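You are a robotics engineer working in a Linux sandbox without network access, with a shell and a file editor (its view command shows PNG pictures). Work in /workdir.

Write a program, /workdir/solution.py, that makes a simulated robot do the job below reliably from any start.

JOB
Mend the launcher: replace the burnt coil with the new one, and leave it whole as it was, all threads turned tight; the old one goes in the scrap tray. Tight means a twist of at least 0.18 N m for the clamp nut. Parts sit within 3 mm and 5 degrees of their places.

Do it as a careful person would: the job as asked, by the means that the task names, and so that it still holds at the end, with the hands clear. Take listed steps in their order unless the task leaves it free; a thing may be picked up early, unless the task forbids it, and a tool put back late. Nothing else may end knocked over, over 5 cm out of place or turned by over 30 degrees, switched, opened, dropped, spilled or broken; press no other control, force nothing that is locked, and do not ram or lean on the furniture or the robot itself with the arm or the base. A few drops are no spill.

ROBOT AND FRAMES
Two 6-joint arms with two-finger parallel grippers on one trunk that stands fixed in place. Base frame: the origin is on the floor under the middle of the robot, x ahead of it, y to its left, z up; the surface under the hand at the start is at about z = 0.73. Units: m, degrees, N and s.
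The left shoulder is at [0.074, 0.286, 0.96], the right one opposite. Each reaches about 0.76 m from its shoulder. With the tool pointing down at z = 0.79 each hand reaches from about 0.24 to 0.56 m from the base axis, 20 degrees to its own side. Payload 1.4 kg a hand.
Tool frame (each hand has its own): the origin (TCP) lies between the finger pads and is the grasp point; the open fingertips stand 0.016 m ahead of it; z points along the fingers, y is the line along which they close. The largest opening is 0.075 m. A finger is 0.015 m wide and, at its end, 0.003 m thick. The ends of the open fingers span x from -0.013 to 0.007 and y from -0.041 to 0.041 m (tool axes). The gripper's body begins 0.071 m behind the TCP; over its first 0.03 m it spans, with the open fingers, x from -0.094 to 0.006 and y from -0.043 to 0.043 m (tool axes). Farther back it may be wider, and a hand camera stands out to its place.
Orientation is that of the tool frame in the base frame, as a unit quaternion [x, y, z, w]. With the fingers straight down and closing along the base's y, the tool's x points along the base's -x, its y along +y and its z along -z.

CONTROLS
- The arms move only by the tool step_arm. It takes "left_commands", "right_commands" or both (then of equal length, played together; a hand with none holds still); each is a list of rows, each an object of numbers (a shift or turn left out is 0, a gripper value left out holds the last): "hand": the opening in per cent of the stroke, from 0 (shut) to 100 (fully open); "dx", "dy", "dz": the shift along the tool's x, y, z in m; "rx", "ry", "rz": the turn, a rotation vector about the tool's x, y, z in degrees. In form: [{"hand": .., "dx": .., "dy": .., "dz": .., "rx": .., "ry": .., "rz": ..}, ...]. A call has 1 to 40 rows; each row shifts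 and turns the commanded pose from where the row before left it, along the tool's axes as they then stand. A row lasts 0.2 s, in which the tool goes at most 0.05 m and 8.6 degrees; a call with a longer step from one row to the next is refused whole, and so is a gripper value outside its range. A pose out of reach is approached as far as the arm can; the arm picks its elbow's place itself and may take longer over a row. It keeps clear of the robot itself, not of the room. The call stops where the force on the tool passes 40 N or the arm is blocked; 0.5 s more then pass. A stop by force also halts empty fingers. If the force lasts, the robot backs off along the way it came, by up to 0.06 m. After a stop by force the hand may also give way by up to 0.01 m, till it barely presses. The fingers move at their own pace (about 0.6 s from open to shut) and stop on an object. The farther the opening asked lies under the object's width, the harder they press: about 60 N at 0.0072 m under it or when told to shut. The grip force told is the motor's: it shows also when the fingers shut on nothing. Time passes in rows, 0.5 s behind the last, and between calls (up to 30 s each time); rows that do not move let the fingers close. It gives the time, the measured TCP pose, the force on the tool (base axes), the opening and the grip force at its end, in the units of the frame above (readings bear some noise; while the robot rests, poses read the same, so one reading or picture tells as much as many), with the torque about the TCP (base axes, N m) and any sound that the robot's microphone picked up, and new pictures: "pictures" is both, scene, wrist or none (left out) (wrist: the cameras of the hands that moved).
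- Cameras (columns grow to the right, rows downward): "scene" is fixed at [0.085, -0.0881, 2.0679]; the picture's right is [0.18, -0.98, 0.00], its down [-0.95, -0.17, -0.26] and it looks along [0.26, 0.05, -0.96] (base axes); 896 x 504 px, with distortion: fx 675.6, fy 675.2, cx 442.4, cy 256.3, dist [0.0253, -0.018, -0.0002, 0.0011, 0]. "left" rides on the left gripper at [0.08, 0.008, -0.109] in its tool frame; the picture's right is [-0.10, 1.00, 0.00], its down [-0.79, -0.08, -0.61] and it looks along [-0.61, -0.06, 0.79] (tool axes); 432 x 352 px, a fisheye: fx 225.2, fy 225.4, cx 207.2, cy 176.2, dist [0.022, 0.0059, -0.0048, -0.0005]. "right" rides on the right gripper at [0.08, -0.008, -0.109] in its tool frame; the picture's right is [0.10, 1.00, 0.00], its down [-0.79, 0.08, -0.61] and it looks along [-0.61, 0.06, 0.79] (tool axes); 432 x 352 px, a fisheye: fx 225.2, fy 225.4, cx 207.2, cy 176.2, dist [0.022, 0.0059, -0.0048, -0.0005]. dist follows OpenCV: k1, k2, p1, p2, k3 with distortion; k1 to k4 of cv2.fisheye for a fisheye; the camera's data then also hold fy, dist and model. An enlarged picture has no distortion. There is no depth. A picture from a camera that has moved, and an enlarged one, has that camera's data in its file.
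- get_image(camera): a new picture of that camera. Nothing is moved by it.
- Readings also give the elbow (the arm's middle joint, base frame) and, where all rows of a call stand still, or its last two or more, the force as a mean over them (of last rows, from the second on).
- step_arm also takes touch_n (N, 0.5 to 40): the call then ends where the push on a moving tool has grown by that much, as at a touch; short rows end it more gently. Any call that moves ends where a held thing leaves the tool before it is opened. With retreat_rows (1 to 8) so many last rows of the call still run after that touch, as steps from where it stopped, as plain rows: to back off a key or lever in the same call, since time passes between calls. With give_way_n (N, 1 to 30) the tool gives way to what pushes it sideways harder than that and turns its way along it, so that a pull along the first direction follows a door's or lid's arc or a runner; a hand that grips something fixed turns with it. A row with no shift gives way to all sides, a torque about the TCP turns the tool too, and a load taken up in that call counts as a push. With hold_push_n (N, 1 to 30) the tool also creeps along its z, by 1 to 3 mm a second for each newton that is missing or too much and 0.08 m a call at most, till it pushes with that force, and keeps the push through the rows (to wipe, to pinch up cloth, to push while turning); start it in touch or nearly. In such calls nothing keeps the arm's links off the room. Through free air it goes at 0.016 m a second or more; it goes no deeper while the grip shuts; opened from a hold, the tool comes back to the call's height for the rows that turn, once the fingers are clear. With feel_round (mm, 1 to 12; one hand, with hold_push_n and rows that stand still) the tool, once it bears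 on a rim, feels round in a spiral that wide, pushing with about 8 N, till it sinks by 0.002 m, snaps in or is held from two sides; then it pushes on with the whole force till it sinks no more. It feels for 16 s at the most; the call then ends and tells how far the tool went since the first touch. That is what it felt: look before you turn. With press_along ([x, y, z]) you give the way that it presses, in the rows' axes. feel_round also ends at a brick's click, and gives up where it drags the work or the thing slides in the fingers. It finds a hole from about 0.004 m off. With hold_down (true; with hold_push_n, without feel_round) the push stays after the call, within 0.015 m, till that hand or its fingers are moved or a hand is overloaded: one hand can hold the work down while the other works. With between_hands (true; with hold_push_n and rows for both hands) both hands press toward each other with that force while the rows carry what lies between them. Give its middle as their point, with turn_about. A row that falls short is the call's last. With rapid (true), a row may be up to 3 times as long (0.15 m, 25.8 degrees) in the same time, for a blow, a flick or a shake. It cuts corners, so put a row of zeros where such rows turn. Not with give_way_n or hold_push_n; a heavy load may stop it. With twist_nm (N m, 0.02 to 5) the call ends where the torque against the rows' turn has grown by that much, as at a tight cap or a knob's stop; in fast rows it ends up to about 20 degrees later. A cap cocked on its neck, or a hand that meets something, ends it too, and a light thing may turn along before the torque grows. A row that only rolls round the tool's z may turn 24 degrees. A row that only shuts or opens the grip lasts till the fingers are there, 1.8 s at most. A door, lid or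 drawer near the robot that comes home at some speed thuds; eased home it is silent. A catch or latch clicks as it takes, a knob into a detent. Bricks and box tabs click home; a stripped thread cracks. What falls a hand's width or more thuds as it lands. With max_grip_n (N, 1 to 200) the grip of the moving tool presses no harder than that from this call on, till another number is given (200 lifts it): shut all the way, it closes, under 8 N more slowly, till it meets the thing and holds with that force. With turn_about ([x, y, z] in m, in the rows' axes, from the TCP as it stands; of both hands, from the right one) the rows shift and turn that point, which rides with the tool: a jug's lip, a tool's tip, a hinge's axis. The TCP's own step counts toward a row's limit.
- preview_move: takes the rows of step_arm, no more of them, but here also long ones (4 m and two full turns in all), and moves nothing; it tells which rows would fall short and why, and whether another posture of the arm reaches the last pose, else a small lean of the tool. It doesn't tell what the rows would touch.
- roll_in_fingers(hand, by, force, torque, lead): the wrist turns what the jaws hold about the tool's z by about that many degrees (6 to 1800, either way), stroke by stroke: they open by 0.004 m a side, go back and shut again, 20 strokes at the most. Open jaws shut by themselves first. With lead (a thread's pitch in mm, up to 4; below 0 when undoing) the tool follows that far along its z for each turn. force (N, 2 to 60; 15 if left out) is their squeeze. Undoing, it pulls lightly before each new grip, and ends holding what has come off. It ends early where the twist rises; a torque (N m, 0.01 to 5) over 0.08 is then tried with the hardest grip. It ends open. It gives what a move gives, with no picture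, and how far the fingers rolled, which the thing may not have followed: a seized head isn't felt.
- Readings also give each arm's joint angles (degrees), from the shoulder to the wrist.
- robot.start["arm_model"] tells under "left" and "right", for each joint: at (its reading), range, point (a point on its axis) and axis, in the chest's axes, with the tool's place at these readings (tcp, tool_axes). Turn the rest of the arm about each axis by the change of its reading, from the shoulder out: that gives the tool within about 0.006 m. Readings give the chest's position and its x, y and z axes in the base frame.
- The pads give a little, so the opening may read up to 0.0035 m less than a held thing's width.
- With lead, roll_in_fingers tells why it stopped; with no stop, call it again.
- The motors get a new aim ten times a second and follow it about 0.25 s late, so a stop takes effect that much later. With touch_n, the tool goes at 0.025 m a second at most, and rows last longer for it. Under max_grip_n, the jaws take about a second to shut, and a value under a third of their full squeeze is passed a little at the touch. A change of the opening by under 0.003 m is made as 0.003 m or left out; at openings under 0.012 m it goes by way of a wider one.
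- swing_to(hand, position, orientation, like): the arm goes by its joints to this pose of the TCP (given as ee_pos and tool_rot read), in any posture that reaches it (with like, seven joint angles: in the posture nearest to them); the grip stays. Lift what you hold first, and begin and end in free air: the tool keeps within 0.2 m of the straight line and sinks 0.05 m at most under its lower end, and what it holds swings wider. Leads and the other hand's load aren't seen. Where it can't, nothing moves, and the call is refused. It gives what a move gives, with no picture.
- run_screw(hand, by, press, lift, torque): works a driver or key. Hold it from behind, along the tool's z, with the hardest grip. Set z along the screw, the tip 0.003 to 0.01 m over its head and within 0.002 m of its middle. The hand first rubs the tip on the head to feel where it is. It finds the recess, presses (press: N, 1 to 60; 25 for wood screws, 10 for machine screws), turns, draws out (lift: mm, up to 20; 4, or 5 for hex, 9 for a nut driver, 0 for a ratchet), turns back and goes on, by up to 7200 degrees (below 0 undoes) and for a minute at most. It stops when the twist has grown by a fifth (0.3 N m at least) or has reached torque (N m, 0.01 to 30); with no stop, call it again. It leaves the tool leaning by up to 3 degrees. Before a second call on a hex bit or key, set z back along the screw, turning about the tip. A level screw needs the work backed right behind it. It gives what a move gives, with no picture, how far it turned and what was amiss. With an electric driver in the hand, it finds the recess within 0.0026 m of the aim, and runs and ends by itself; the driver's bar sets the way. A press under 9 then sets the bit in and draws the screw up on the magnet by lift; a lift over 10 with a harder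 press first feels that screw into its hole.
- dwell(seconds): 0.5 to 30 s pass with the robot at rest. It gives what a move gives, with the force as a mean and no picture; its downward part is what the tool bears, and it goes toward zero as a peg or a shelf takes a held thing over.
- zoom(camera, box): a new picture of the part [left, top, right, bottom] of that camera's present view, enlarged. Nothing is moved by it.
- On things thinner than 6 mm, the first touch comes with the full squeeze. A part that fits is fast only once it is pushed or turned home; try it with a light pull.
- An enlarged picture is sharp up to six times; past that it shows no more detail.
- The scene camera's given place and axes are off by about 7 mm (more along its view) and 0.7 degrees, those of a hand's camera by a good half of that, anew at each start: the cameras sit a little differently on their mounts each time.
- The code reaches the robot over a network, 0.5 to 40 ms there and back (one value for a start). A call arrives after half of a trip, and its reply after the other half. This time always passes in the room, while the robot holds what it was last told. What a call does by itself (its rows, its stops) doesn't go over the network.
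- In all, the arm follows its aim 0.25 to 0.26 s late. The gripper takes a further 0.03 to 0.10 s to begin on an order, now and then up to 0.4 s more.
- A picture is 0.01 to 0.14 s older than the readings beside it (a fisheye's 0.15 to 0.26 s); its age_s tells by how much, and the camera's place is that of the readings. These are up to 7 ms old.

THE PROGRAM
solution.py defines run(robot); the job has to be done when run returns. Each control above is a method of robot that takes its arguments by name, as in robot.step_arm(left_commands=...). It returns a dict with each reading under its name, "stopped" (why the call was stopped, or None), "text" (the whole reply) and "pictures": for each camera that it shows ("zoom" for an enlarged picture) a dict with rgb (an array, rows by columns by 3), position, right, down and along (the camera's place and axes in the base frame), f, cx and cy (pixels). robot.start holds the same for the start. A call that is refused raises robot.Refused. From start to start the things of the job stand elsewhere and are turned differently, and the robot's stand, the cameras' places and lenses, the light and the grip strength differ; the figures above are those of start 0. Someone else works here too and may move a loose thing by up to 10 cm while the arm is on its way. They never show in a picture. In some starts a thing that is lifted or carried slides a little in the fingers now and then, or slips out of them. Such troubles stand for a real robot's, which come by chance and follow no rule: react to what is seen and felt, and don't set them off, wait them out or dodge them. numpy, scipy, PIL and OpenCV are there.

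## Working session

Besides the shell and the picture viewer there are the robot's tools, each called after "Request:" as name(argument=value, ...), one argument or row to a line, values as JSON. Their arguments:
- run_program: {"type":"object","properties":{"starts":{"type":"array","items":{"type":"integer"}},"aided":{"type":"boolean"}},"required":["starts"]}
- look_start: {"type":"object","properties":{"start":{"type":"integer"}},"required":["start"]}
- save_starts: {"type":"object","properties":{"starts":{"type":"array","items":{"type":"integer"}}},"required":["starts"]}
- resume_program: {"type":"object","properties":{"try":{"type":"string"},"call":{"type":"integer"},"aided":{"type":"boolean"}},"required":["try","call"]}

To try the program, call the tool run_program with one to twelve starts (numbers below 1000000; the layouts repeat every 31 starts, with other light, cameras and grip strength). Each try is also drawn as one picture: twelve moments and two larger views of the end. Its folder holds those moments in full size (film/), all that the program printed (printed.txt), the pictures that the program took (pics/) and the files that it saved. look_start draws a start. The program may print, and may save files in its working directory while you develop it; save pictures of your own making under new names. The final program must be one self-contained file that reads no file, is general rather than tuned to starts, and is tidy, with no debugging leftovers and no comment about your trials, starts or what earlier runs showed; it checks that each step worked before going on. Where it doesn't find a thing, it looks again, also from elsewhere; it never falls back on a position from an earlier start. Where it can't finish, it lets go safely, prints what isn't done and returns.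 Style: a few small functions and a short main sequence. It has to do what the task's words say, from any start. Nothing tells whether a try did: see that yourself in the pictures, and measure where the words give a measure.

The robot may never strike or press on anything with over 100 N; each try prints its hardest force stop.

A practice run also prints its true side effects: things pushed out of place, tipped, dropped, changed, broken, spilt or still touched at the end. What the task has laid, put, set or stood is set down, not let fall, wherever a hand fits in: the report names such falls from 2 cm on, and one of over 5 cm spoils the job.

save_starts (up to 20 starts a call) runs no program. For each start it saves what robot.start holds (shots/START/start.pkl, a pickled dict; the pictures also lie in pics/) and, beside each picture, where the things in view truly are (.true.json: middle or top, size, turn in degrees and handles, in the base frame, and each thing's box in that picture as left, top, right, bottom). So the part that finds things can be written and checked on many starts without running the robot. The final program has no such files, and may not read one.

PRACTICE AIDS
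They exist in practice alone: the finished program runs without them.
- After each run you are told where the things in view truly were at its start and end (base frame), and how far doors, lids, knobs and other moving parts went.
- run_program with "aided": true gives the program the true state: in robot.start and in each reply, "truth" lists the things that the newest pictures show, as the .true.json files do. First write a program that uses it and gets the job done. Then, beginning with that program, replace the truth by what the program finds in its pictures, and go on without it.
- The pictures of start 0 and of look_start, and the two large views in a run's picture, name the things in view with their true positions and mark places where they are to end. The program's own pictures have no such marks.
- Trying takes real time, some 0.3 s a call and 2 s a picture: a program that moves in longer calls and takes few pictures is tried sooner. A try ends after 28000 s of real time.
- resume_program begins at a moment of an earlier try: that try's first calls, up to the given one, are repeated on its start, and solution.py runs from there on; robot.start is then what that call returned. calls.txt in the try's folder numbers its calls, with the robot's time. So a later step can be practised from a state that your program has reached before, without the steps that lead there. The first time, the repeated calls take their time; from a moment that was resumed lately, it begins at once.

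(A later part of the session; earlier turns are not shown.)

```bash
cd /workdir; cat src/a_vision.py src/b_models.py
```

```text
"""Mend the ball launcher: swap its burnt coil for the new one and clamp it tight again.

Things are found by fitting their shapes to the hand cameras' pictures. The launcher also serves as
the landmark from which each arm learns the error of its own readings.
"""
import contextlib
import copy
import functools
import itertools
from collections import namedtuple

import cv2
import numpy as np
from scipy.linalg import block_diag
from scipy.spatial import ConvexHull
from scipy.spatial.transform import Rotation

MM = 0.001
DEG = np.pi / 180
UP = np.array([0.0, 0.0, 1.0])
TABLE = 0.732
DICE = np.random.default_rng(0)


class Setback(Exception):
    """A step did not work out and is worth another try."""


class Stuck(Exception):
    """The job cannot be finished."""


# ---------------------------------------------------------------- poses (4 x 4 matrices)

def pose(place=(0, 0, 0), axes=None):
    out = np.eye(4)
    out[:3, 3] = place
    if axes is not None:
        out[:3, :3] = axes
    return out


def turn(axis, degrees):
    return pose(axes=Rotation.from_euler(axis, degrees, degrees=True).as_matrix())


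def rise(height):
    return pose((0, 0, height))


def inv(frame):
    return pose(-frame[:3, :3].T @ frame[:3, 3], frame[:3, :3].T)


def apply(frame, points):
    return np.asarray(points) @ frame[:3, :3].T + frame[:3, 3]


def unit(vectors):
    return vectors / (np.linalg.norm(vectors, axis=-1, keepdims=True) + 1e-12)


def to_twist(frame):
    return np.r_[frame[:3, 3], Rotation.from_matrix(frame[:3, :3]).as_rotvec()]


def from_twist(twist):
    return pose(twist[:3], Rotation.from_rotvec(twist[3:]).as_matrix())


def difference(to, start):
    """Shift and rotation vector from one pose to another, in base axes."""
    return np.r_[to[:3, 3] - start[:3, 3], Rotation.from_matrix(to[:3, :3] @ start[:3, :3].T).as_rotvec()]


def displaced(start, change):
    return pose(start[:3, 3] + change[:3], Rotation.from_rotvec(change[3:]).as_matrix() @ start[:3, :3])


def apart(a, b):
    """Distance, and angle in degrees, between two poses."""
    return np.linalg.norm(difference(a, b).reshape(2, 3), axis=1) / (1, DEG)


def heading(frame):
    """Turn about the vertical, in degrees, of a frame whose y is about level."""
    return np.degrees(np.arctan2(-frame[0, 1], frame[1, 1]))


def wrap(degrees):
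    return (degrees + 180) % 360 - 180


def on_table(place, degrees=0.0):
    return pose((place[0], place[1], TABLE)) @ turn("z", degrees)


def upward(tool):
    """The steepest way along the pads: straight up, unless the fingers close along a slant."""
    return unit(UP - tool[2, 1] * tool[:3, 1])


def above(tool, height):
    return pose(upward(tool) * height) @ tool


# ---------------------------------------------------------------- shapes

# Typical look of each surface: log brightness against the mat, log red/green, log blue/green.
PAINT = {
    "mat": (0.0, -0.2, 0.22), "wood": (0.3, 0.2, -0.27), "grey": (0.1, -0.04, 0.0),
    "steel": (0.25, -0.02, 0.02), "yellow": (0.05, 0.15, -0.76), "orange": (-0.15, 0.54, -0.46),
    "black": (-0.8, 0.0, 0.02), "hole": (-2.0, 0.0, 0.02), "brass": (0.1, 0.35, -0.7),
    "white": (0.4, 0.0, 0.0), "copper": (-0.4, 0.51, -0.47), "ring": (-0.6, 0.1, -0.25),
    "soot": (-1.0, 0.22, -0.16), "char": (-1.5, 0.08, -0.05), "red": (-0.3, 1.0, -0.06),
    "rust": (-0.9, 0.6, -0.5), "glare": (0.7, 0.0, 0.0),
}
BACKDROPS = np.array([PAINT[name] for name in ("mat", "wood", "grey", "grey")])
FAR = 9.0


class Solid:
    """A convex piece of a thing, given by its corners in mm."""

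    def __init__(self, corners, paint, traced=True):
        self.corners = np.asarray(corners, float) * MM
        self.paint = np.array(PAINT[paint])
        self.traced = traced
        hull = ConvexHull(self.corners)
        _, first = np.unique(hull.equations.round(5), axis=0, return_index=True)
        self.planes = hull.equations[first]
        ends, faces = [], []
        for i, neighbours in enumerate(hull.neighbors):
            for k, j in enumerate(neighbours):
                if i < j and hull.equations[i, :3] @ hull.equations[j, :3] < 0.9999:
                    ends.append(np.delete(hull.simplices[i], k))
                    faces.append(hull.equations[[i, j]])
        self.ends, self.faces = np.array(ends), np.array(faces)
        self.sharp = np.sum(self.faces[:, 0, :3] * self.faces[:, 1, :3], axis=1) < 0.6

    def edges_seen_from(self, eye):
        front = (self.faces[..., :3] @ eye + self.faces[..., 3] > 0).sum(axis=1)
        return self.corners[self.ends[(front == 1) | ((front == 2) & self.sharp)]]


def box(xs, ys, zs):
    return np.array(list(itertools.product(xs, ys, zs)), float)


def drum(radius, zs, sides=24):
    angles = np.arange(sides) * 2 * np.pi / sides
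    return np.array([(radius * np.cos(a), radius * np.sin(a), z) for z in zs for a in angles])


class Place(namedtuple("Place", "support offset depth", defaults=[0.0])):
    """A pose on a support (a thing, an arm, or None for the room); a part is guided for `depth` on its way in."""

    @property
    def pose(self):
        return self.support.pose @ self.offset if self.support else self.offset


class Thing:
    """A rigid thing: its solids and the place where it is believed to be.

    `likes` are the turns that leave it looking the same, `rests` the ways it can lie on a table
    (the proper one first) and `holds` the ways to grip it (the best one first).
    """

    def __init__(self, name, solids, colour=None, likes=(), rests=(np.eye(4),), holds=(), creased=True):
        self.name, self.solids, self.colour, self.creased = name, solids, colour, creased
        self.likes, self.holds, self.round, self.place = likes, holds, len(likes) > 8, None
        self.planes = np.vstack([s.planes for s in solids])
        self.starts = np.cumsum([0] + [len(s.planes) for s in solids[:-1]])
        edges = np.vstack([s.corners[s.ends] for s in solids])
        points = np.vstack([np.linspace(a, b, int(np.linalg.norm(b - a) / (6 * MM)) + 2) for a, b in edges])
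        self.points = points[np.unique((points / (2 * MM)).round(), axis=0, return_index=True)[1]]
        self.middle = (edges.min(axis=(0, 1)) + edges.max(axis=(0, 1))) / 2
        self.radius = np.linalg.norm(self.points - self.middle, axis=1).max()
        self.rests = [rise(max(-apply(rest, edges)[..., 2].min(), 0)) @ rest for rest in rests]

    def at(self, where):
        ghost = copy.copy(self)
        ghost.place = Place(None, where)
        return ghost

    def is_on(self, support):
        return self.place is not None and self.place.support is support

    @property
    def pose(self):
        return self.place.pose

    @property
    def centre(self):
        return apply(self.pose, self.middle)

    def fits(self, where, wanted, distance, degrees):
        """Whether two poses of this thing are the same to within these bounds."""
        if self.round:
            angle = np.degrees(np.arccos(np.clip(where[:3, 2] @ wanted[:3, 2], -1, 1)))
        else:
            angle = min(apart(where @ like, wanted)[1] for like in self.likes)
        return apart(where, wanted)[0] < distance and angle < degrees

    def squared(self, where):
        """The same pose, but a round thing that is tipped over is spun till its y is level."""
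        tipped = self.round and abs(where[2, 2]) < 0.97
        return where @ turn("z", np.degrees(np.arctan2(where[2, 1], where[2, 0]))) if tipped else where

    def lying_at(self, spot):
        """Poses in which the thing may lie on a level surface there, no two of them alike."""
        poses = []
        for rest in self.rests:
            for degrees in range(0, 360, 15):
                if degrees and self.fits(turn("z", degrees) @ rest, rest, MM, 1):
                    break
                poses.append(pose(spot) @ turn("z", degrees) @ rest)
        return poses

    def tumbled_at(self, spot):
        """Poses turned every which way, as after a fall."""
        turns = Rotation.from_quat(DICE.normal(size=(2400 // len(self.likes), 4)))
        return [pose(spot) @ self.rests[0] @ pose(axes=axes) for axes in turns.as_matrix()]

    def gap(self, points):
        """Least distance of these points from the thing; below zero where one is inside it."""
        local = apply(inv(self.pose), points)
        local = local[np.linalg.norm(local - self.middle, axis=1) < self.radius + 30 * MM]
        heights = local @ self.planes[:, :3].T + self.planes[:, 3]
        return np.maximum.reduceat(heights, self.starts, axis=1).min(initial=30 * MM)


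# ---------------------------------------------------------------- fitting shapes to pictures

class View:
    """An undistorted picture with the pose of its camera."""

    def __init__(self, rgb, focal, centre, where):
        self.rgb, self.f, self.centre, self.pose = rgb.astype(np.float32), focal, np.array(centre), where
        self.size = np.array(rgb.shape[1::-1])
        red, green, blue = cv2.split(np.log(cv2.GaussianBlur(self.rgb, (0, 0), 0.8) + 10))
        self.look = cv2.merge([0.35 * red + 0.5 * green + 0.15 * blue, red - green, blue - green])

    def shrunk(self, times):
        rgb = cv2.resize(self.rgb, None, fx=1 / times, fy=1 / times, interpolation=cv2.INTER_AREA)
        return View(rgb, self.f / times, (self.centre + 0.5) / times - 0.5, self.pose)

    def project(self, points):
        local = apply(inv(self.pose), points)
        return self.centre + self.f * local[..., :2] / np.maximum(local[..., 2:], 5 * MM)

    def rays(self, pixels):
        flat = (np.asarray(pixels, float) - self.centre) / self.f
        return np.concatenate([flat, np.ones_like(flat[..., :1])], axis=-1) @ self.pose[:3, :3].T

    def pixels(self, step):
        return np.stack(np.meshgrid(*(np.arange(0, n + step, step) for n in self.size)), axis=-1)

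    def shows(self, pixels, margin=3):
        return np.all((pixels >= margin) & (pixels < self.size - margin), axis=-1)


def sample(image, pixels):
    grid = pixels.reshape(len(pixels), -1, 2).astype(np.float32)
    values = cv2.remap(image, grid, None, cv2.INTER_LINEAR, borderMode=cv2.BORDER_REPLICATE)
    return values.reshape(pixels.shape[:-1] + (-1,))


def cast(view, things, pixels):
    """Depth, paint and surface normal of what the model shows at these pixels."""
    rays = view.rays(pixels)
    depth, paint, normal = np.full(len(rays), FAR), np.zeros((len(rays), 3)), np.zeros((len(rays), 3))
    for thing in things:
        normals = thing.planes[:, :3] @ thing.pose[:3, :3].T
        gaps = normals @ (view.pose[:3, 3] - thing.pose[:3, 3]) + thing.planes[:, 3]
        slopes = normals @ rays.T + 1e-12
        reach = -gaps[:, None] / slopes
        enter, leave = np.where(slopes < 0, reach, 0), np.where(slopes > 0, reach, FAR)
        for solid, first in zip(thing.solids, thing.starts):
            rows = slice(first, first + len(solid.planes))
            near = enter[rows].max(axis=0)
            hit = (near > 0) & (near < leave[rows].min(axis=0)) & (near < depth)
            depth[hit], paint[hit] = near[hit], solid.paint
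            normal[hit] = normals[rows][enter[rows][:, hit].argmax(axis=0)]
    return depth, paint, normal


def covered(view, things, pixels):
    return (cast(view, things, pixels.reshape(-1, 2))[0] < FAR).reshape(pixels.shape[:-1])


def edge_points(view, thing):
    """Evenly spread points on the thing's edges that face the camera, and their normals in the picture."""
    eye, spacing = view.pose[:3, 3], view.size[0] / 108
    edges = apply(thing.pose, np.vstack([s.edges_seen_from(apply(inv(thing.pose), eye))
                                         for s in thing.solids if s.traced]))
    ends = np.clip(view.project(edges), -view.size, 2 * view.size)
    run = np.r_[0, np.cumsum(np.linalg.norm(ends[:, 1] - ends[:, 0], axis=1))]
    along = np.interp(np.arange(spacing / 2, run[-1], spacing), run, np.arange(len(run)))
    start, stop = edges[along.astype(int)].transpose(1, 0, 2)
    points = start + (stop - start) * (along % 1)[:, None]
    across = unit(view.project(points + unit(stop - start) * 0.1 * MM) - view.project(points))[:, ::-1] * (1, -1)
    inside = view.shows(view.project(points)) & ((points - eye) @ view.pose[:3, 2] > 20 * MM)
    return points[inside], across[inside]


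def outline(view, thing, others):
    """The edge points that should show, their normals, and the change of look across for each backdrop."""
    points, across = edge_points(view, thing)
    probes = view.project(points) + np.array([-3.0, -0.3, 0.3, 3.0])[:, None, None] * across
    depth, paint, normal = (a.reshape((4, len(points)) + a.shape[1:])
                            for a in cast(view, [thing] + others, probes.reshape(-1, 2)))
    sides = np.where(depth[1:3, :, None, None] < FAR, paint[1:3, :, None], BACKDROPS)
    sides[normal[1:3] @ UP > 0.9, -1] = PAINT["glare"]
    change = unit((sides[1] - sides[0]) * (0.5, 1, 1)) * [[1], [0.85], [0.85], [0.75]]
    visible = depth[1:3].min(axis=0) > apply(inv(view.pose), points)[:, 2] * (1 - 4 / view.f) - 1.5 * MM
    plain = np.all((paint[0] == paint[1]) & (paint[2] == paint[3]), axis=1)
    before, bend, after = np.sum(normal[:-1] * normal[1:], axis=2)
    crease = (bend < 0.7) & (np.minimum(before, after) > 0.9) & thing.creased
    keep = visible & plain & (change[:, 0].any(axis=1) | crease)
    return points[keep], across[keep], change[keep]


def edge_score(view, pixels, across, change):
    """How well the picture shows the expected edges (rows) at the given pixels (columns), 0 to 1."""
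    step = sample(view.look, pixels + 1.5 * across[:, None]) - sample(view.look, pixels - 1.5 * across[:, None])
    step = step * (0.5, 1, 1)
    size = np.linalg.norm(step, axis=-1) + 1e-6
    match = np.maximum((change @ step.transpose(0, 2, 1)).max(axis=1), 0)
    score = np.maximum(match ** 2 / size, 0.5 * size * ~change[:, :1].any(axis=2))
    return score / (score + 0.15)


def find_edges(view, pixels, across, change, reach):
    """Offset in pixels from each model point to its edge in the picture, and a weight."""
    offsets = np.arange(-reach - 0.5, reach + 0.6, 0.5)
    line = pixels[:, None] + offsets[:, None] * across[:, None]
    score = strength = edge_score(view, line, across, change)
    if reach <= 3:
        side = across[:, None, ::-1] * (1, -1)
        step = sum(sample(view.rgb, line + k * side + 0.75 * across[:, None])
                   - sample(view.rgb, line + k * side - 0.75 * across[:, None]) for k in (-1, 0, 1))
        strength = np.linalg.norm(step, axis=-1)
    before, here, after = strength[:, :-2], strength[:, 1:-1], strength[:, 2:]
    merit = (here >= before) * (here > after) * score[:, 1:-1]
    best = (merit * np.sqrt(here) * np.exp(-0.5 * (offsets[1:-1] / reach) ** 2)).argmax(axis=1)
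    at = np.arange(len(best)), best
    shift = 0.25 * (after[at] - before[at]) / np.maximum(2 * here[at] - before[at] - after[at], 1e-6)
    return offsets[1:-1][best] + np.clip(shift, -0.25, 0.25), np.clip((merit[at] - 0.12) / 0.3, 0, 1)


def edge_slopes(view, points, across, frame):
    """How far the edge points move along their normals, in pixels, per unit of twist in the frame."""
    local, pixels = apply(inv(frame), points), view.project(points)
    return np.stack([np.sum((view.project(apply(frame @ from_twist(d), local)) - pixels) * across, axis=1) / 1e-5
                     for d in np.eye(6) * 1e-5], axis=-1)


def slide(view, thing, others, reach):
    """Shift the thing across the line of sight, by up to `reach`, to where it scores best: (score, pose)."""
    points, across, change = outline(view, thing, others)
    if len(points) < 20:
        return 0.0, thing.pose
    scale = apply(inv(view.pose), points)[:, 2].mean() / view.f
    most = int(np.clip(reach / scale / 1.5, 1, 16))
    steps = 1.5 * np.arange(-most, most + 1)
    shifts = np.stack(np.meshgrid(steps, steps), axis=-1).reshape(-1, 2)
    some = slice(None, None, len(points) // 100 + 1)
    score = edge_score(view, view.project(points)[some, None] + shifts, across[some], change[some]).mean(axis=0)
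    score *= 1 - 0.05 * np.sum(shifts ** 2, axis=1) / steps[-1] ** 2
    return score.max(), pose(view.pose[:3, :2] @ shifts[score.argmax()] * scale) @ thing.pose


Fit = namedtuple("Fit", "pose share info")


def fit(view, thing, others, carried, spread, stages):
    """Move the thing, and those it carries, till its edges meet the picture's.

    `spread` is the expected error in mm and degrees, `stages` the search widths in pixels. Gives the
    pose, the share of the edges that were found, and the information matrix in the thing's frame.
    """
    prior = np.diag(1 / np.repeat(np.multiply(spread, (MM, DEG)), 3) ** 2)
    if thing.round:
        prior[5, 5] = 1e12
    where, info, share = thing.pose, prior, 0.0
    for reaches in stages:
        riders = [t.at(where @ t.place.offset) for t in carried]
        points, across, change = outline(view, thing.at(where), others + riders)
        if len(points) < 20:
            return Fit(where, 0.0, prior)
        local = apply(inv(where), points)
        for reach in reaches:
            points, twist, step = apply(where, local), to_twist(inv(thing.pose) @ where), np.zeros(6)
            slope = edge_slopes(view, points, across, where)
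            miss, weight = find_edges(view, view.project(points), across, change, reach)
            for scale in (reach, reach / 2, reach / 4, reach / 4):
                trust = weight / (1 + ((miss - slope @ step) / scale) ** 2) ** 2 / max(reach / 2, 1) ** 2
                info = prior + slope.T @ (slope * trust[:, None])
                step = np.linalg.solve(info, slope.T @ (trust * miss) - prior @ twist)
            where = where @ from_twist(step)
            share = np.sum((weight > 0.1) & (np.abs(miss - slope @ step) < 1.0)) / (len(points) + 10)
    return Fit(where, share, info)


def recognise(view, thing, guesses, others, reach, carried=(), spread=(10, 5)):
    """The best fit that starts from one of the guessed poses, which may be off by up to `reach`."""
    coarse = view.shrunk(3)
    starts = sorted((slide(coarse, thing.at(guess), others, reach) for guess in guesses), key=lambda s: -s[0])
    best = Fit(guesses[0], 0.0, None)
    for _, where in starts[:3 + len(guesses) // 40] + [(0, guesses[0])]:
        for picture, stages in ((coarse, [[6, 5, 4], [4, 3, 2]]), (view, [[6, 5, 4], [3, 2.5, 2], [2, 2]])):
            found = fit(picture, thing.at(where), others, carried, spread, stages)
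            where = found.pose
        best = max(best, found, key=lambda f: f.share)
        if best.share > 0.75:
            break
    return best


# ---------------------------------------------------------------- the table seen from above

CELL = 3 * MM
GRID = np.stack(np.meshgrid(np.arange(0.15, 0.69, CELL), np.arange(-0.6, 0.55, CELL), indexing="ij"), axis=-1)
COLOURS = {
    "mat": lambda light, red, blue: blue - red > 0.17,
    "yellow": lambda light, red, blue: (blue < -0.35) & (red < -0.42 * blue),
    "red": lambda light, red, blue: (red > 0.4) & (abs(blue) < 0.28 * red),
    "orange": lambda light, red, blue: (red > 0.38) & (abs(blue + 0.85 * red) < 0.4 * red),
    "dark": lambda light, red, blue: (light < -0.25) & (blue - red < 0.15) & (red < 0.35),
}


def coloured(look, colour):
    return COLOURS[colour](*np.moveaxis(look, -1, 0))


def from_above(view, height, screens):
    """The look of each cell of the table at that height, and which cells show past the screening things."""
    points = np.dstack([GRID, np.full(GRID.shape[:2], TABLE + height)])
    pixels = view.project(points)
    screened = cv2.dilate(covered(view, screens, view.pixels(4)).astype(np.float32), np.ones((3, 3)))
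    seen = (view.shows(pixels) & (sample(screened, pixels / 4)[..., 0] < 0.5)
            & (apply(inv(view.pose), points)[..., 2] > 20 * MM))
    mat = coloured(view.look, "mat")
    return sample(view.look, pixels) - (np.median(view.look[mat | ~mat.any(), 0]), 0, 0), seen


def likely_spots(view, thing, screens, grounds):
    """Where on the table or the grounds there are patches of the thing's colour and size, the likeliest first."""
    height = min(apply(thing.rests[0], thing.middle)[2], 25 * MM)
    look, seen = from_above(view, height, screens)
    patches = np.dstack([coloured(look, thing.colour) & seen, coloured(look, "mat") & seen]).astype(np.float32)
    inner, outer = (cv2.GaussianBlur(patches, (0, 0), k * thing.radius / CELL) for k in (0.4, 1.2))
    nearby = np.exp(-np.sum((GRID - thing.centre[:2]) ** 2, axis=-1) / 0.15 ** 2) if thing.place else 0
    merit = (inner[..., 0] - outer[..., 0]) * (0.15 + outer[..., 1] + nearby)
    spots = []
    while merit.max() > 0.01 and len(spots) < 4:
        spot = GRID.reshape(-1, 2)[merit.argmax()]
        for _ in range(4):
            near = np.linalg.norm(GRID - spot, axis=-1) < 1.2 * thing.radius
            spot, merit[near] = np.average(GRID[near], axis=0, weights=patches[near, 0] + 1e-6), 0
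        if all(np.linalg.norm(spot - other[:2]) > thing.radius / 2 for other in spots):
            spots.append(np.r_[spot, TABLE + height])
    return [footing(view, spot, height, grounds) for spot in spots]


def footing(view, point, height, grounds):
    """The spot on the table or the grounds under a thing that shows at this point and is that high at its middle."""
    eye, pixel = view.pose[:3, 3], view.project([point])
    ray = view.rays(pixel)[0]
    level = max(TABLE, eye[2] + cast(view, grounds, pixel)[0][0] * ray[2])
    return eye + ray * (level + height - eye[2]) / ray[2] - UP * height


# ---------------------------------------------------------------- the things (sizes in mm)

# The tool's pose in the part's frame, the width gripped, and whether the grip is good for a close fit.
Hold = namedtuple("Hold", "tool width fine", defaults=[True])
HALF_TURN = [np.eye(4), turn("z", 180)]
LEANS = (25, 15, 33, 5, 40, -5)
STUD = 46 * MM
PITCH = 1 * MM
THREAD = 6 * MM
NUT_HOME = 71.9 * MM
TIGHT = 0.38


def grip_at(frame, lean):
    """Tool pose whose pads close along the frame's y on its origin, the wrist leaning back to -x."""
    return frame @ turn("y", 180 - lean) @ rise(-9 * MM)


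def holds_at(height, width):
    """The good grips, from above at that height."""
    return [Hold(grip_at(rise(height * MM), lean), width * MM) for lean in LEANS]


def holds_round(point, axis, width):
    """Makeshift grips for a part that has fallen: from all round a point, closing along that axis."""
    frames = [pose(np.multiply(point, MM)) @ turn("z", 90 * (axis == "x")) @ half for half in HALF_TURN]
    return [Hold(grip_at(frame, lean), width * MM, False) for frame in frames for lean in range(0, 360, 20)]


def make_launcher():
    """Its origin is on the table under the coil's seat; the rails run along y, the posts stand on x."""
    solids = [Solid(box((-62.05, 62.05), (-110, 110), (6.2, 6.3)), "steel"),
              Solid(box((-62, 62), (-109.9, 109.9), (0, 6.2)), "black", traced=False)]
    rail = (15.1, 6.3), (15.1, 33.3), (7.9, 33.3), (4.5, 26.6), (4.5, 6.3)
    post = drum(7.05, (6.3, 56.3), sides=6)[:, [1, 0, 2]]
    stud = np.vstack([drum(3.05, (56.3, 70.5), sides=12), drum(2.1, [72], sides=12)])
    for s in (-1, 1):
        ys = (26 * s, 108.1 * s)
        solids += [Solid([(t * x, y, z) for y in ys for x, z in rail], "yellow") for t in (-1, 1)]
        solids += [Solid(box((-4.5, 4.5), ys, (6.3, 26.6)), "yellow"),
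                   Solid(box((-26.4, 26.4), (23.6 * s, 26 * s), (6.3, 19.7)), "yellow"),
                   Solid(box((24.1 * s, 26.4 * s), (-26, 26), (6.3, 19.7)), "yellow")]
        solids += [Solid(corners + (s * STUD / MM, 0, 0), "steel") for corners in (post, stud)]
    return Thing("launcher", solids, "yellow", HALF_TURN)


def make_bridge():
    solids = [Solid(box((-7.45, 7.45), (-22.9, 22.9), (-12.2, 13.3)), "orange")]
    for s in (-1, 1):
        solids += [Solid(box((7.45 * s, 57.7 * s), (-10.9, 10.9), (-13.15, -7)), "orange"),
                   Solid(drum(4, (-13.17, -6.98), sides=16) + (s * STUD / MM, 0, 0), "rust")]
    holds = holds_at(3, 46) + holds_round((0, 0, 0), "y", 46) + holds_round((0, 17, 4), "x", 15)
    return Thing("clamp bridge", solids, "orange", HALF_TURN, [turn("x", a) for a in (0, 90, 180)], holds)


def make_nut():
    knob = np.vstack([drum(13.6, [-3.6]), drum(14, (-2.3, 7.9)), drum(13.17, [9])])
    solids = [Solid(knob, "black"), Solid(drum(8.5, (-9, -3.6)), "brass"),
              Solid(drum(3.35, (-9.02, 9.02), sides=16), "hole")]
    holds = holds_at(4.6, 27) + holds_round((0, 0, 3.5), "y", 27) + holds_round((0, 0, -2), "y", 27)
    return Thing("clamp nut", solids, "dark", [turn("z", a) for a in range(0, 360, 15)],
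                 [turn("y", a) for a in (0, 90, 180)], holds)


def make_coil(name, flange, wire, colour):
    """Its bore runs along y."""
    solids = [Solid(box((-22.6, 22.6), (17.9 * s, 21.95 * s), (-22.6, 22.6)), flange) for s in (-1, 1)]
    solids += [Solid(drum(radius, (-half, half))[:, [0, 2, 1]], paint)
               for radius, half, paint in ((20.05, 17.9, wire), (12.15, 22, "ring"))]
    holds = holds_at(14, 44) + holds_round((12, 0, 12), "y", 44) + holds_round((0, 18, 12), "x", 45)
    return Thing(name, solids, colour, [turn("y", a) @ half for a in range(0, 360, 90) for half in HALF_TURN],
                 [np.eye(4), turn("x", 90)], holds)


def make_tray():
    def ring(x, y, cut):
        quarter = np.array([(x, y - cut), (x - 0.3 * cut, y - 0.3 * cut), (x - cut, y)])
        half = np.vstack([quarter, quarter[::-1] * (-1, 1)])
        return np.vstack([half, -half])

    outer, inner = ring(60, 50, 7), ring(57, 47, 4)
    walls = [Solid([(*rim[k], z) for rim in (outer, inner) for k in (i - 1, i) for z in (1, 28)], "red")
             for i in range(len(outer))]
    floor = Solid([(*corner, z) for corner in inner for z in (0, 4)], "red", traced=False)
    return Thing("scrap tray", walls + [floor], "red", HALF_TURN, creased=False)


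@functools.lru_cache(maxsize=None)
def make_hand(opening):
    """The gripper in the tool frame; a finger's sections are (z, least x, most x, inner y, outer y)."""
    sections = [(16, -5.9, 6.5, 0, 2.9), (-10.9, -29.2, 6.7, 0.75, 7.5), (-36, -51.3, 6.6, 2.45, 18),
                (-50, -85, 8, 0, 27), (-75, -90, 8, 0, 27)]
    fingers = [Solid([(x, s * (opening / 2 + y), z) for z, *span in pair for x in span[:2] for y in span[2:]],
                     "black", traced=i < 2) for s in (-1, 1) for i, pair in enumerate(zip(sections, sections[1:]))]
    body = box((-94, 8), (-60, 60), (-130, -58))
    camera = [(x, y, z) for y in (-26, 26) for x, z in ((60, -96), (94, -96), (110, -115), (110, -140), (60, -140))]
    return Thing("hand", fingers + [Solid(corners, "black", traced=False) for corners in (body, camera)])


def make_platform():
    """The robot's own table, on which its arms stand, in the base frame."""
    return Thing("platform", [Solid(box((-100, 165), (-450, 450), (800, 890)), "black")]).at(np.eye(4))
```

```bash
cd /workdir; cat src/c_arm.py src/d_bench.py
```

```text
# ---------------------------------------------------------------- the arms

JOINTS = [0, 1, 3, 4, 5, 6]
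PARKING = {"right": (0.26, -0.42), "left": (0.26, 0.42)}
STROKE = 75 * MM
TOUCH = 3.5  # N beyond the joints' friction that tell of a contact
JOINT_OFFSET = np.array([1, 2, 2, 2, 1, 1])  # how far each joint's reading may be off, in degrees
JOINT_SAG = np.array([0.2, 0.6, 0.6, 0.6, 0.5, 0.4])
JOINT_PLAY = np.array([0.1, 0.05, 0.05, 0.1, 0.1, 0.15])
SAG_SPAN = np.radians([120, 60, 80, 80, 80, 150])
State = namedtuple("State", "joints travel sightings jacobian fixed creep")


class Arm:
    """One arm. Poses are true ones: what its camera has seen teaches it the error of its readings."""

    def __init__(self, robot, side):
        self.robot, self.side = robot, side
        model = robot.start["arm_model"][side]
        chest = pose(robot.start["chest position"], np.transpose(robot.start["chest axes"]))
        self.home = np.radians(model["at"])[JOINTS]
        self.limits = np.radians(model["range"])[JOINTS]
        self.pivots = apply(chest, model["point"])[JOINTS]
        self.axes = unit(np.array(model["axis"])[JOINTS] @ chest[:3, :3].T)
        self.flange = chest @ pose(model["tcp"], np.transpose(model["tool_axes"]))
        self.joints, self.travel = self.home, 0.0
        self.lessons, self.weights, self.sightings = [], [], 0
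        self.take_in(robot.start)
        self.aim, self.at_rest, self.calibrated = self.read, True, False
        self.lens, self.white = robot.start["pictures"][side], np.ones(3)
        axes = Rotation.from_matrix(np.transpose([self.lens[key] for key in ("right", "down", "along")]))
        self.mount = inv(self.read) @ pose(self.lens["position"], axes.as_matrix())

    def take_in(self, reply):
        place, rotation, self.force, self.moment, self.opening, angles = (
            np.array(reply[f"{self.side}_{key}"])
            for key in ("ee_pos", "tool_rot", "contact_force", "moment", "gripper_width", "joint angles"))
        joints = np.radians(angles)[JOINTS]
        self.joints, self.travel = joints, self.travel + np.abs(joints - self.joints).sum()
        self.read = pose(place, Rotation.from_quat(rotation).as_matrix())
        self.pose = displaced(self.read, self.error(joints))

    # Kinematics

    def forward(self, joints):
        """Tool pose and Jacobian at these joint angles."""
        chain, lines = np.eye(4), []
        swings = Rotation.from_rotvec(self.axes * (joints - self.home)[:, None]).as_matrix()
        for pivot, axis, swing in zip(self.pivots, self.axes, swings):
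            lines.append((apply(chain, pivot), chain[:3, :3] @ axis))
            chain = chain @ pose(pivot - swing @ pivot, swing)
        tool = chain @ self.flange
        pivots, axes = np.transpose(lines, (1, 0, 2))
        return tool, np.hstack([np.cross(axes, tool[:3, 3] - pivots), axes]).T

    def inverse(self, reading, joints):
        """Joint angles, sought from the given ones, at which the tool's pose reads so; and whether they reach it."""
        for _ in range(15):
            now, jacobian = self.forward(joints)
            miss = difference(reading, now)
            if np.abs(miss).max() < 0.5 * MM:
                return joints, True
            step = np.linalg.solve(jacobian.T @ jacobian + 1e-4 * np.eye(6), jacobian.T @ miss)
            joints = np.clip(joints + step / max(1, np.abs(step).max() / 0.6), *self.limits.T)
        return joints, False

    def solve(self, tool):
        """Joint angles for a true tool pose, and whether they reach it."""
        joints, _ = self.inverse(displaced(tool, difference(self.read, self.pose)), np.radians([0, 40, 90, 30, 90, 0]))
        return self.inverse(displaced(tool, -self.error(joints)), joints)

    def reaches(self, tool, margin=1.0):
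        """Whether the arm gets there with its elbow bent, clear of its joints' stops and of the parked other arm."""
        joints, reached = self.solve(tool)
        bent = joints[2] > (20 + 16 * margin) * DEG
        alone = np.linalg.norm(tool[:2, 3] * (1, -1) - PARKING[self.side]) > 0.25
        return reached and bent and alone and np.abs(self.limits.T - joints).min() > (1 + 5 * margin) * DEG

    def within_reach(self, tool):
        """The pose, with the fingers tipped away from the shoulder as far as it takes to get there."""
        axis = unit(np.cross(tool[:3, 3] - self.pivots[0], UP))
        tipped = (displaced(tool, np.r_[0, 0, 0, axis * degrees * DEG]) for degrees in range(0, 40, 3))
        return next((p for p in tipped if self.reaches(p, 0.5)), tool)

    def bearing(self, place):
        x, y = place[:2] - self.pivots[0, :2]
        return np.degrees(np.arctan2(y, x))

    # The error of the readings, as a Gaussian process over postures

    def state(self, joints):
        """How errors of the joints, the base and the camera's mount show at the tool in this posture."""
        tool, jacobian = self.forward(joints)
        yaw = np.r_[np.cross(UP, tool[:3, 3] - GRID.mean(axis=(0, 1)) @ np.eye(2, 3)), UP]
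        level = np.column_stack([np.eye(6)[0] * MM, np.eye(6)[1] * MM, yaw * 0.15 * DEG])
        fixed = np.column_stack([12 * level, np.eye(6)[2] * 8 * MM,
                                 np.kron(np.diag([1.5 * MM, 0.5 * DEG]), tool[:3, :3])])
        return State(joints, self.travel + np.abs(joints - self.joints).sum(), self.sightings,
                     jacobian * DEG, fixed, 0.25 * level)

    @staticmethod
    def covariance(a, b):
        """Covariance of the errors in two states: fixed offsets, sag, play and the landmark's creep."""
        alike = np.exp(-0.5 * np.sum(((a.joints - b.joints) / SAG_SPAN) ** 2))
        recent = np.exp(-abs(a.travel - b.travel) / (40 * DEG))
        variance = JOINT_OFFSET ** 2 + JOINT_SAG ** 2 * alike + JOINT_PLAY ** 2 * recent
        return ((a.jacobian * variance) @ b.jacobian.T + a.fixed @ b.fixed.T
                + min(a.sightings, b.sightings) * a.creep @ b.creep.T)

    def learn(self, tool, noise):
        """Take in the true tool pose that the camera has just measured, with its covariance."""
        self.sightings += 1
        noise = noise + np.diag(np.repeat([0.1 * MM, 0.07 * DEG], 3) ** 2)
        self.lessons.append((self.state(self.joints), difference(tool, self.read), noise))
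        if len(self.lessons) > 50:
            postures = np.array([lesson[0].joints for lesson in self.lessons])
            gaps = np.abs(postures[:, None] - postures).sum(axis=2) + 99 * np.tri(len(postures))
            del self.lessons[gaps.min(axis=1).argmin()]
        states, errors, noises = zip(*self.lessons)
        joint = np.block([[self.covariance(a, b) for b in states] for a in states]) + block_diag(*noises)
        self.weights = np.linalg.solve(joint, np.concatenate(errors)).reshape(-1, 6)
        self.pose = displaced(self.read, self.error(self.joints))

    def error(self, joints):
        state = self.state(joints)
        return sum((self.covariance(state, lesson[0]) @ w for lesson, w in zip(self.lessons, self.weights)),
                   np.zeros(6))

    def reading_for(self, tool):
        """What the arm will read when the tool is truly there."""
        return displaced(tool, -self.error(self.solve(tool)[0]))

    # Motion

    def play(self, aims, opening=None, **options):
        """Set the fingers, then run through commanded poses, a row each."""
        aims = aims if opening is None else [self.aim] + aims
        self.at_rest = False
        for first in range(0, len(aims), 40):
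            rows = []
            for aim in aims[first:first + 40]:
                step = to_twist(inv(self.aim) @ aim) / np.repeat([1, DEG], 3)
                rows.append(dict(zip(("dx", "dy", "dz", "rx", "ry", "rz"), step.round(8).tolist())))
                self.aim = aim
            if opening is not None:
                rows[0]["hand"] = float(np.clip(100 * opening / STROKE, 0, 100))
            self.heed(self.robot.step_arm(**{f"{self.side}_commands": rows}, **options))

    def heed(self, reply):
        """Take in the reply to a move, which may have been cut short."""
        self.take_in(reply)
        trouble = reply["stopped"] or ("out of reach" in reply["text"] and "out of reach")
        if trouble:
            self.aim = self.read
            raise Setback(f"the {self.side} arm: {trouble.split(';')[0]}")

    def restate(self):
        """Give the commanded pose anew as a whole, since the small errors of the rows add up."""
        if self.reaches(self.pose, 0):
            with contextlib.suppress(self.robot.Refused):
                self.heed(self.robot.swing_to(
                    hand=self.side, position=self.aim[:3, 3].tolist(),
                    orientation=Rotation.from_matrix(self.aim[:3, :3]).as_quat().tolist(),
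                    like=np.insert(np.degrees(self.joints), 2, 0).tolist()))

    def move(self, *tools, pace=30 * MM, **options):
        """Go in straight lines through true poses. The tool would stray from them if the joints turned fast."""
        aims, joints = [self.aim], self.joints
        for tool in tools:
            before, joints = joints, self.solve(tool)[0]
            start, end = aims[-1], displaced(tool, -self.error(joints))
            rows = int(max(*apart(end, start) / (pace, 8), *np.abs(joints - before)[1:5] / (4 * DEG))) + 1
            aims += [displaced(start, difference(end, start) * (i + 1) / rows) for i in range(rows)]
        self.play(aims[1:], **options)

    def lift(self, height, **options):
        self.move(above(self.pose, height), pace=8 * MM, **options)

    def settle(self, tool):
        """Nudge the command till the soft, sticky joints have really brought the tool there."""
        goal = self.reading_for(tool)
        for _ in range(4):
            if apart(goal, self.read)[0] > 7 * MM:
                raise Setback(f"the {self.side} hand is held up")
            if any(apart(goal, self.read) > (1.3 * MM, 0.8)):
                self.play([displaced(self.aim, 0.75 * difference(goal, self.read))])

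    def descend(self, tool, stride, steer=True):
        """Go down to a true pose in even strides, which keeps the joints' lag steady, steering onto the line to it.

        Tells whether the tool came to bear on something first.
        """
        goal, limit, down = self.reading_for(tool), max(self.force[2], 1) + TOUCH, np.r_[-upward(tool), 0, 0, 0]
        for count in range(int(difference(goal, self.read) @ down / stride) + 6):
            miss = difference(goal, self.read)
            if miss @ down < 0.7 * MM or self.force[2] > limit:
                break
            step = down * np.clip(miss @ down, MM, stride) + (miss - miss @ down * down) * steer * (0.5 if count else 0.8)
            self.play([displaced(self.aim, step / max(1, *apart(goal, self.read) / (40 * MM, 8)))])
        return self.force[2] > limit

    def ease(self):
        """Take the push off what the tool bears on."""
        for _ in range(8):
            if self.force[2] > 0.5:
                self.play([rise(MM) @ self.aim])

    def tug(self, newtons):
        """Pull up no harder than that. Tells whether what is gripped came along; if not, the pull is taken off."""
        aim = self.aim
        for height in (1.5, 3, 4.5, 6, 8, 10, 13, 16, 19):
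            self.play([rise(height * MM) @ aim])
            if self.force[2] < -newtons:
                self.play([aim])
                return False
        return True

    def grip(self, newtons):
        self.play([], opening=0, max_grip_n=newtons)

    # Pictures

    def hand(self, opening=None):
        return make_hand(round(float(self.opening if opening is None else opening) / MM)).at(self.pose)

    def zoom(self, corners):
        if not self.at_rest:
            self.take_in(self.robot.dwell(seconds=0.5))
            self.at_rest = True
        picture = self.robot.zoom(camera=self.side, box=[int(c) for c in corners])["pictures"]["zoom"]
        return View(picture["rgb"] / self.white, picture["f"], (picture["cx"], picture["cy"]), self.pose @ self.mount)

    def overview(self):
        return self.zoom(np.tile(self.lens["rgb"].shape[1::-1], 2) * (0.08, 0.03, 0.9, 0.6))

    def view(self, place, radius):
        """An enlarged picture of a ball of that radius, or None if the camera does not face it."""
        x, y, z = apply(inv(self.pose @ self.mount), place)
        lens, off_axis, size = self.lens, np.hypot(x, y) + 1e-9, np.array(self.lens["rgb"].shape[1::-1])
        middle = np.array([x, y]) * lens["f"] * np.arctan2(off_axis, z) / off_axis + (lens["cx"], lens["cy"])
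        if np.any(np.abs(middle - size / 2) > size / 2 - 10) or off_axis > 1.6 * z:
            return None
        half = np.clip(lens["f"] * np.arctan(radius / np.hypot(off_axis, z)), 30, 150)
        return self.zoom(np.r_[np.maximum(middle - half, 0), np.minimum(middle + half, size)])


# ---------------------------------------------------------------- the work place: moving about and looking

SURE, VERY_SURE = 0.55, 0.64  # share of a thing's edges that must be found before a fit is believed
LOOKOUTS = [("right", 0.37, -0.06), ("left", 0.37, 0.17), ("right", 0.40, -0.30), ("right", 0.46, -0.14),
            ("left", 0.47, 0.20), ("right", 0.28, -0.12), ("left", 0.28, 0.12)]


def aloft(x, y):
    return grip_at(on_table((x, y)) @ rise(0.25 - 0.4 * max(x - 0.4, 0)), 10)


def stamp(cells, points, value):
    return cv2.fillConvexPoly(cells, cv2.convexHull((points[:, ::-1] / CELL).round().astype(np.int32)), value)


class Bench:
    """The two arms and what they know of the things before them."""

    def __init__(self, robot):
        self.arms = {side: Arm(robot, side) for side in ("right", "left")}
        self.arm = self.arms["left"]
        self.launcher, self.tray, self.bridge = make_launcher(), make_tray(), make_bridge()
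        self.burnt = make_coil("burnt coil", "soot", "char", "dark")
        self.new = make_coil("new coil", "white", "copper", "orange")
        self.nuts = [make_nut(), make_nut()]
        self.things = [self.launcher, self.tray, self.bridge, self.burnt, self.new, *self.nuts, make_platform()]
        self.coil_seat = Place(self.launcher, rise(33.5 * MM), 10 * MM)
        self.bridge_seat = Place(self.launcher, rise(69.9 * MM), 15.3 * MM)
        self.studs = [Place(self.launcher, pose((x, 0, NUT_HOME + THREAD)), 3.2 * MM) for x in (-STUD, STUD)]
        self.bare_mat = np.zeros(GRID.shape[:2], bool)

    @property
    def load(self):
        return next((t for t in self.things if t.is_on(self.arm)), None)

    def known(self, *but):
        return [t for t in self.things if t.place and t not in but]

    # Moving about

    def use(self, arm):
        """Work with this arm from now on; the other one goes out of the way."""
        if arm is not self.arm:
            self.park()
            self.arm = arm

    def park(self):
        self.travel(aloft(*PARKING[self.arm.side]))

    def clearance(self, points, *but, table=TABLE):
        return min([points[:, 2].min() - table] + [t.gap(points) for t in self.known(*but)])

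    def travel(self, tool):
        """Go up, across and down to a pose, high enough to clear what is in the way."""
        arm, load, start = self.arm, self.load, self.arm.pose
        body = np.vstack([arm.hand().points] + ([apply(load.place.offset, load.points)] if load else []))
        swing = wrap(heading(tool) - arm.bearing(tool[:3, 3])) - wrap(heading(start) - arm.bearing(tool[:3, 3]))
        spin = np.eye(6)[5] * swing * DEG
        change = difference(displaced(tool, -spin), start)
        distance = np.linalg.norm(change[:2])
        line = [displaced(displaced(start, s * change), s * spin)
                for s in np.linspace(0, 1, int(max(distance / (25 * MM), abs(swing) / 7)) + 2)]
        lowest = TABLE + 0.11 if distance > 60 * MM and not load else min(start[2, 3], tool[2, 3])
        for height in lowest + np.arange(0, 0.16, 8 * MM):
            path = [rise(max(height - p[2, 3], 0)) @ p for p in line]
            if all(self.clearance(apply(p, body), load) > min(4 * MM + distance / 3, 14 * MM) for p in path):
                break
        arm.move(*map(arm.within_reach, path), tool)
        arm.restate()

    # Looking

    def calibrate(self):
        """Find where the camera really sits on the hand from the fingers' outline, and its tint from their grey."""
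        arm = self.arm
        arm.play([], opening=STROKE)
        view = arm.view(arm.pose[:3, 3], 52 * MM)
        found = recognise(view, arm.hand(), [arm.pose], [], 12 * MM, spread=(5, 0.4))
        if found.share > SURE:
            arm.mount, arm.calibrated = inv(found.pose) @ arm.pose @ arm.mount, True
            pixels = view.pixels(8)
            grey = np.median(sample(view.rgb, pixels)[covered(view, [arm.hand().at(found.pose)], pixels)], axis=0)
            arm.white = grey / grey.mean()

    def take_bearings(self, found):
        """Let the arm learn its true pose from the launcher as seen, unless it is the launcher that has moved."""
        arm, launcher = self.arm, self.launcher
        facing = launcher.pose[:3, 0] if launcher.place else (1, 0, 0)
        seen = found.pose @ turn("z", 0 if found.pose[:3, 0] @ facing > 0 else 180)
        level = on_table(seen[:3, 3], heading(seen))
        if not launcher.place:
            level[:2, 3] += (arm.pose - level @ inv(seen) @ arm.pose)[:2, 3]
        if not launcher.place or (arm.lessons and any(apart(level, launcher.pose) > (12 * MM, 3.5))):
            launcher.place = Place(None, level)
        to_tool = np.eye(6)
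        to_tool[:3, 3:] = np.cross(np.eye(3), arm.pose[:3, 3] - seen[:3, 3]).T
        to_tool = to_tool @ np.kron(np.eye(2), found.pose[:3, :3])
        arm.learn(launcher.pose @ inv(seen) @ arm.pose, 4 * to_tool @ np.linalg.inv(found.info) @ to_tool.T)

    def measure(self, thing, guesses=None, reach=15 * MM):
        """The thing's pose as the working hand sees it near one of the guesses, or None if it is not there."""
        arm, guesses = self.arm, guesses or [thing.pose]
        view = arm.view(apply(guesses[0], thing.middle), 0.9 * thing.radius + reach)
        if view is None:
            return None
        riders = [t for t in self.things if t.is_on(thing)]
        found = recognise(view, thing, guesses, self.known(thing, *riders) + [arm.hand()], reach, riders)
        if found.share < (VERY_SURE if thing is self.launcher else SURE):
            return None
        if thing is self.launcher:
            self.take_bearings(found)
            return thing.pose
        if thing is self.tray:
            eye, sight = view.pose[:3, 3], (found.pose - view.pose)[:3, 3]
            return on_table(eye + sight * (TABLE - eye[2]) / sight[2], heading(found.pose))
        return thing.squared(found.pose)

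    def notice(self, thing, guesses=None, reach=15 * MM):
        """Measure a thing and note where it is. One that is still at its place on another thing stays on it."""
        seen = self.measure(thing, guesses, reach)
        if seen is not None and not (thing.place and thing.place.support and thing.fits(seen, thing.pose, 4 * MM, 6)):
            thing.place = Place(None, seen)
        return seen is not None

    def confirm(self, thing):
        """Look at a thing again from here; someone may have moved it."""
        expected = thing.pose
        if not (self.notice(thing) and thing.fits(thing.pose, expected, 25 * MM, 20)):
            raise Setback(f"the {thing.name} is not where it was")

    def survey(self):
        """Take a wide picture, and note where it shows bare mat."""
        view = self.arm.overview()
        look, seen = from_above(view, 0, [self.arm.hand()] + self.known())
        self.bare_mat = np.where(seen, coloured(cv2.medianBlur(look.astype(np.float32), 3), "mat"), self.bare_mat)
        return view

    def spot(self, thing):
        """Look for a thing from where the hand is: first where it was, then all around."""
        if thing.place and self.notice(thing, reach=(20 if self.arm.lessons else 50) * MM):
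            return True
        grounds = [t for t in (self.launcher, self.tray) if t.place and thing.holds]
        screens = [t for t in self.known(thing, *grounds) if not t.is_on(thing)] + [self.arm.hand()]
        spots = likely_spots(self.survey(), thing, screens, grounds)
        ways = [thing.lying_at, thing.tumbled_at] if thing.place and thing.holds else [thing.lying_at]
        return any(self.notice(thing, way(spot), 10 * MM + thing.radius / 4) for way in ways for spot in spots)

    def find(self, thing):
        """See that a thing is still in its place, or look for it from one lookout after another, the nearest first."""
        lookouts = [lookout for lookout in LOOKOUTS if not self.load or lookout[0] == self.arm.side]
        if thing.place:
            if self.arm.lessons and self.notice(thing, reach=20 * MM):
                return
            lookouts.sort(key=lambda lookout: np.linalg.norm(thing.centre[:2] - lookout[1:] - (0.08, 0))
                          + 0.15 * (lookout[0] != self.arm.side))
        if not any(self.look_out(*lookout) and self.spot(thing) for lookout in lookouts):
            raise Setback(f"the {thing.name} is nowhere to be seen")

    def look_out(self, side, x, y):
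        """Bring a hand over the table and let it take its bearings. Tells whether it has them."""
        self.use(self.arms[side])
        self.travel(aloft(x, y))
        if not self.arm.calibrated:
            self.calibrate()
        if self.arm.calibrated:
            self.spot(self.launcher)
        return bool(self.arm.lessons)

    def engage(self, arm):
        """Change to an arm, and see that it has its bearings."""
        self.use(arm)
        if not (arm.lessons or any(self.look_out(*lookout) for lookout in LOOKOUTS if lookout[0] == arm.side)):
            raise Setback(f"the {arm.side} hand does not see the launcher")

    def room(self, part, lie):
        """For each cell of the table, how much bare mat would be left round the part if it lay there turned like that."""
        bare = cv2.morphologyEx(self.bare_mat.astype(np.uint8), cv2.MORPH_CLOSE, np.ones((5, 5)))
        for thing in self.known(part):
            stamp(bare, apply(thing.pose, thing.points)[:, :2] - GRID[0, 0], 0)
        footprint = stamp(np.zeros((49, 49), np.uint8), part.points @ lie[:2, :3].T + 24 * CELL, 1)
        return cv2.erode(cv2.distanceTransform(bare, cv2.DIST_L2, 5), footprint) * CELL

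    def free_spot(self, part, lie, wish):
        """The spot with room for the part and the fingers that lies nearest to the wish."""
        lack = np.maximum(32 * MM - self.room(part, lie), 0)
        return GRID.reshape(-1, 2)[(np.linalg.norm((GRID - wish[:2]) * (2, 1), axis=-1) + 20 * lack).argmin()]
```

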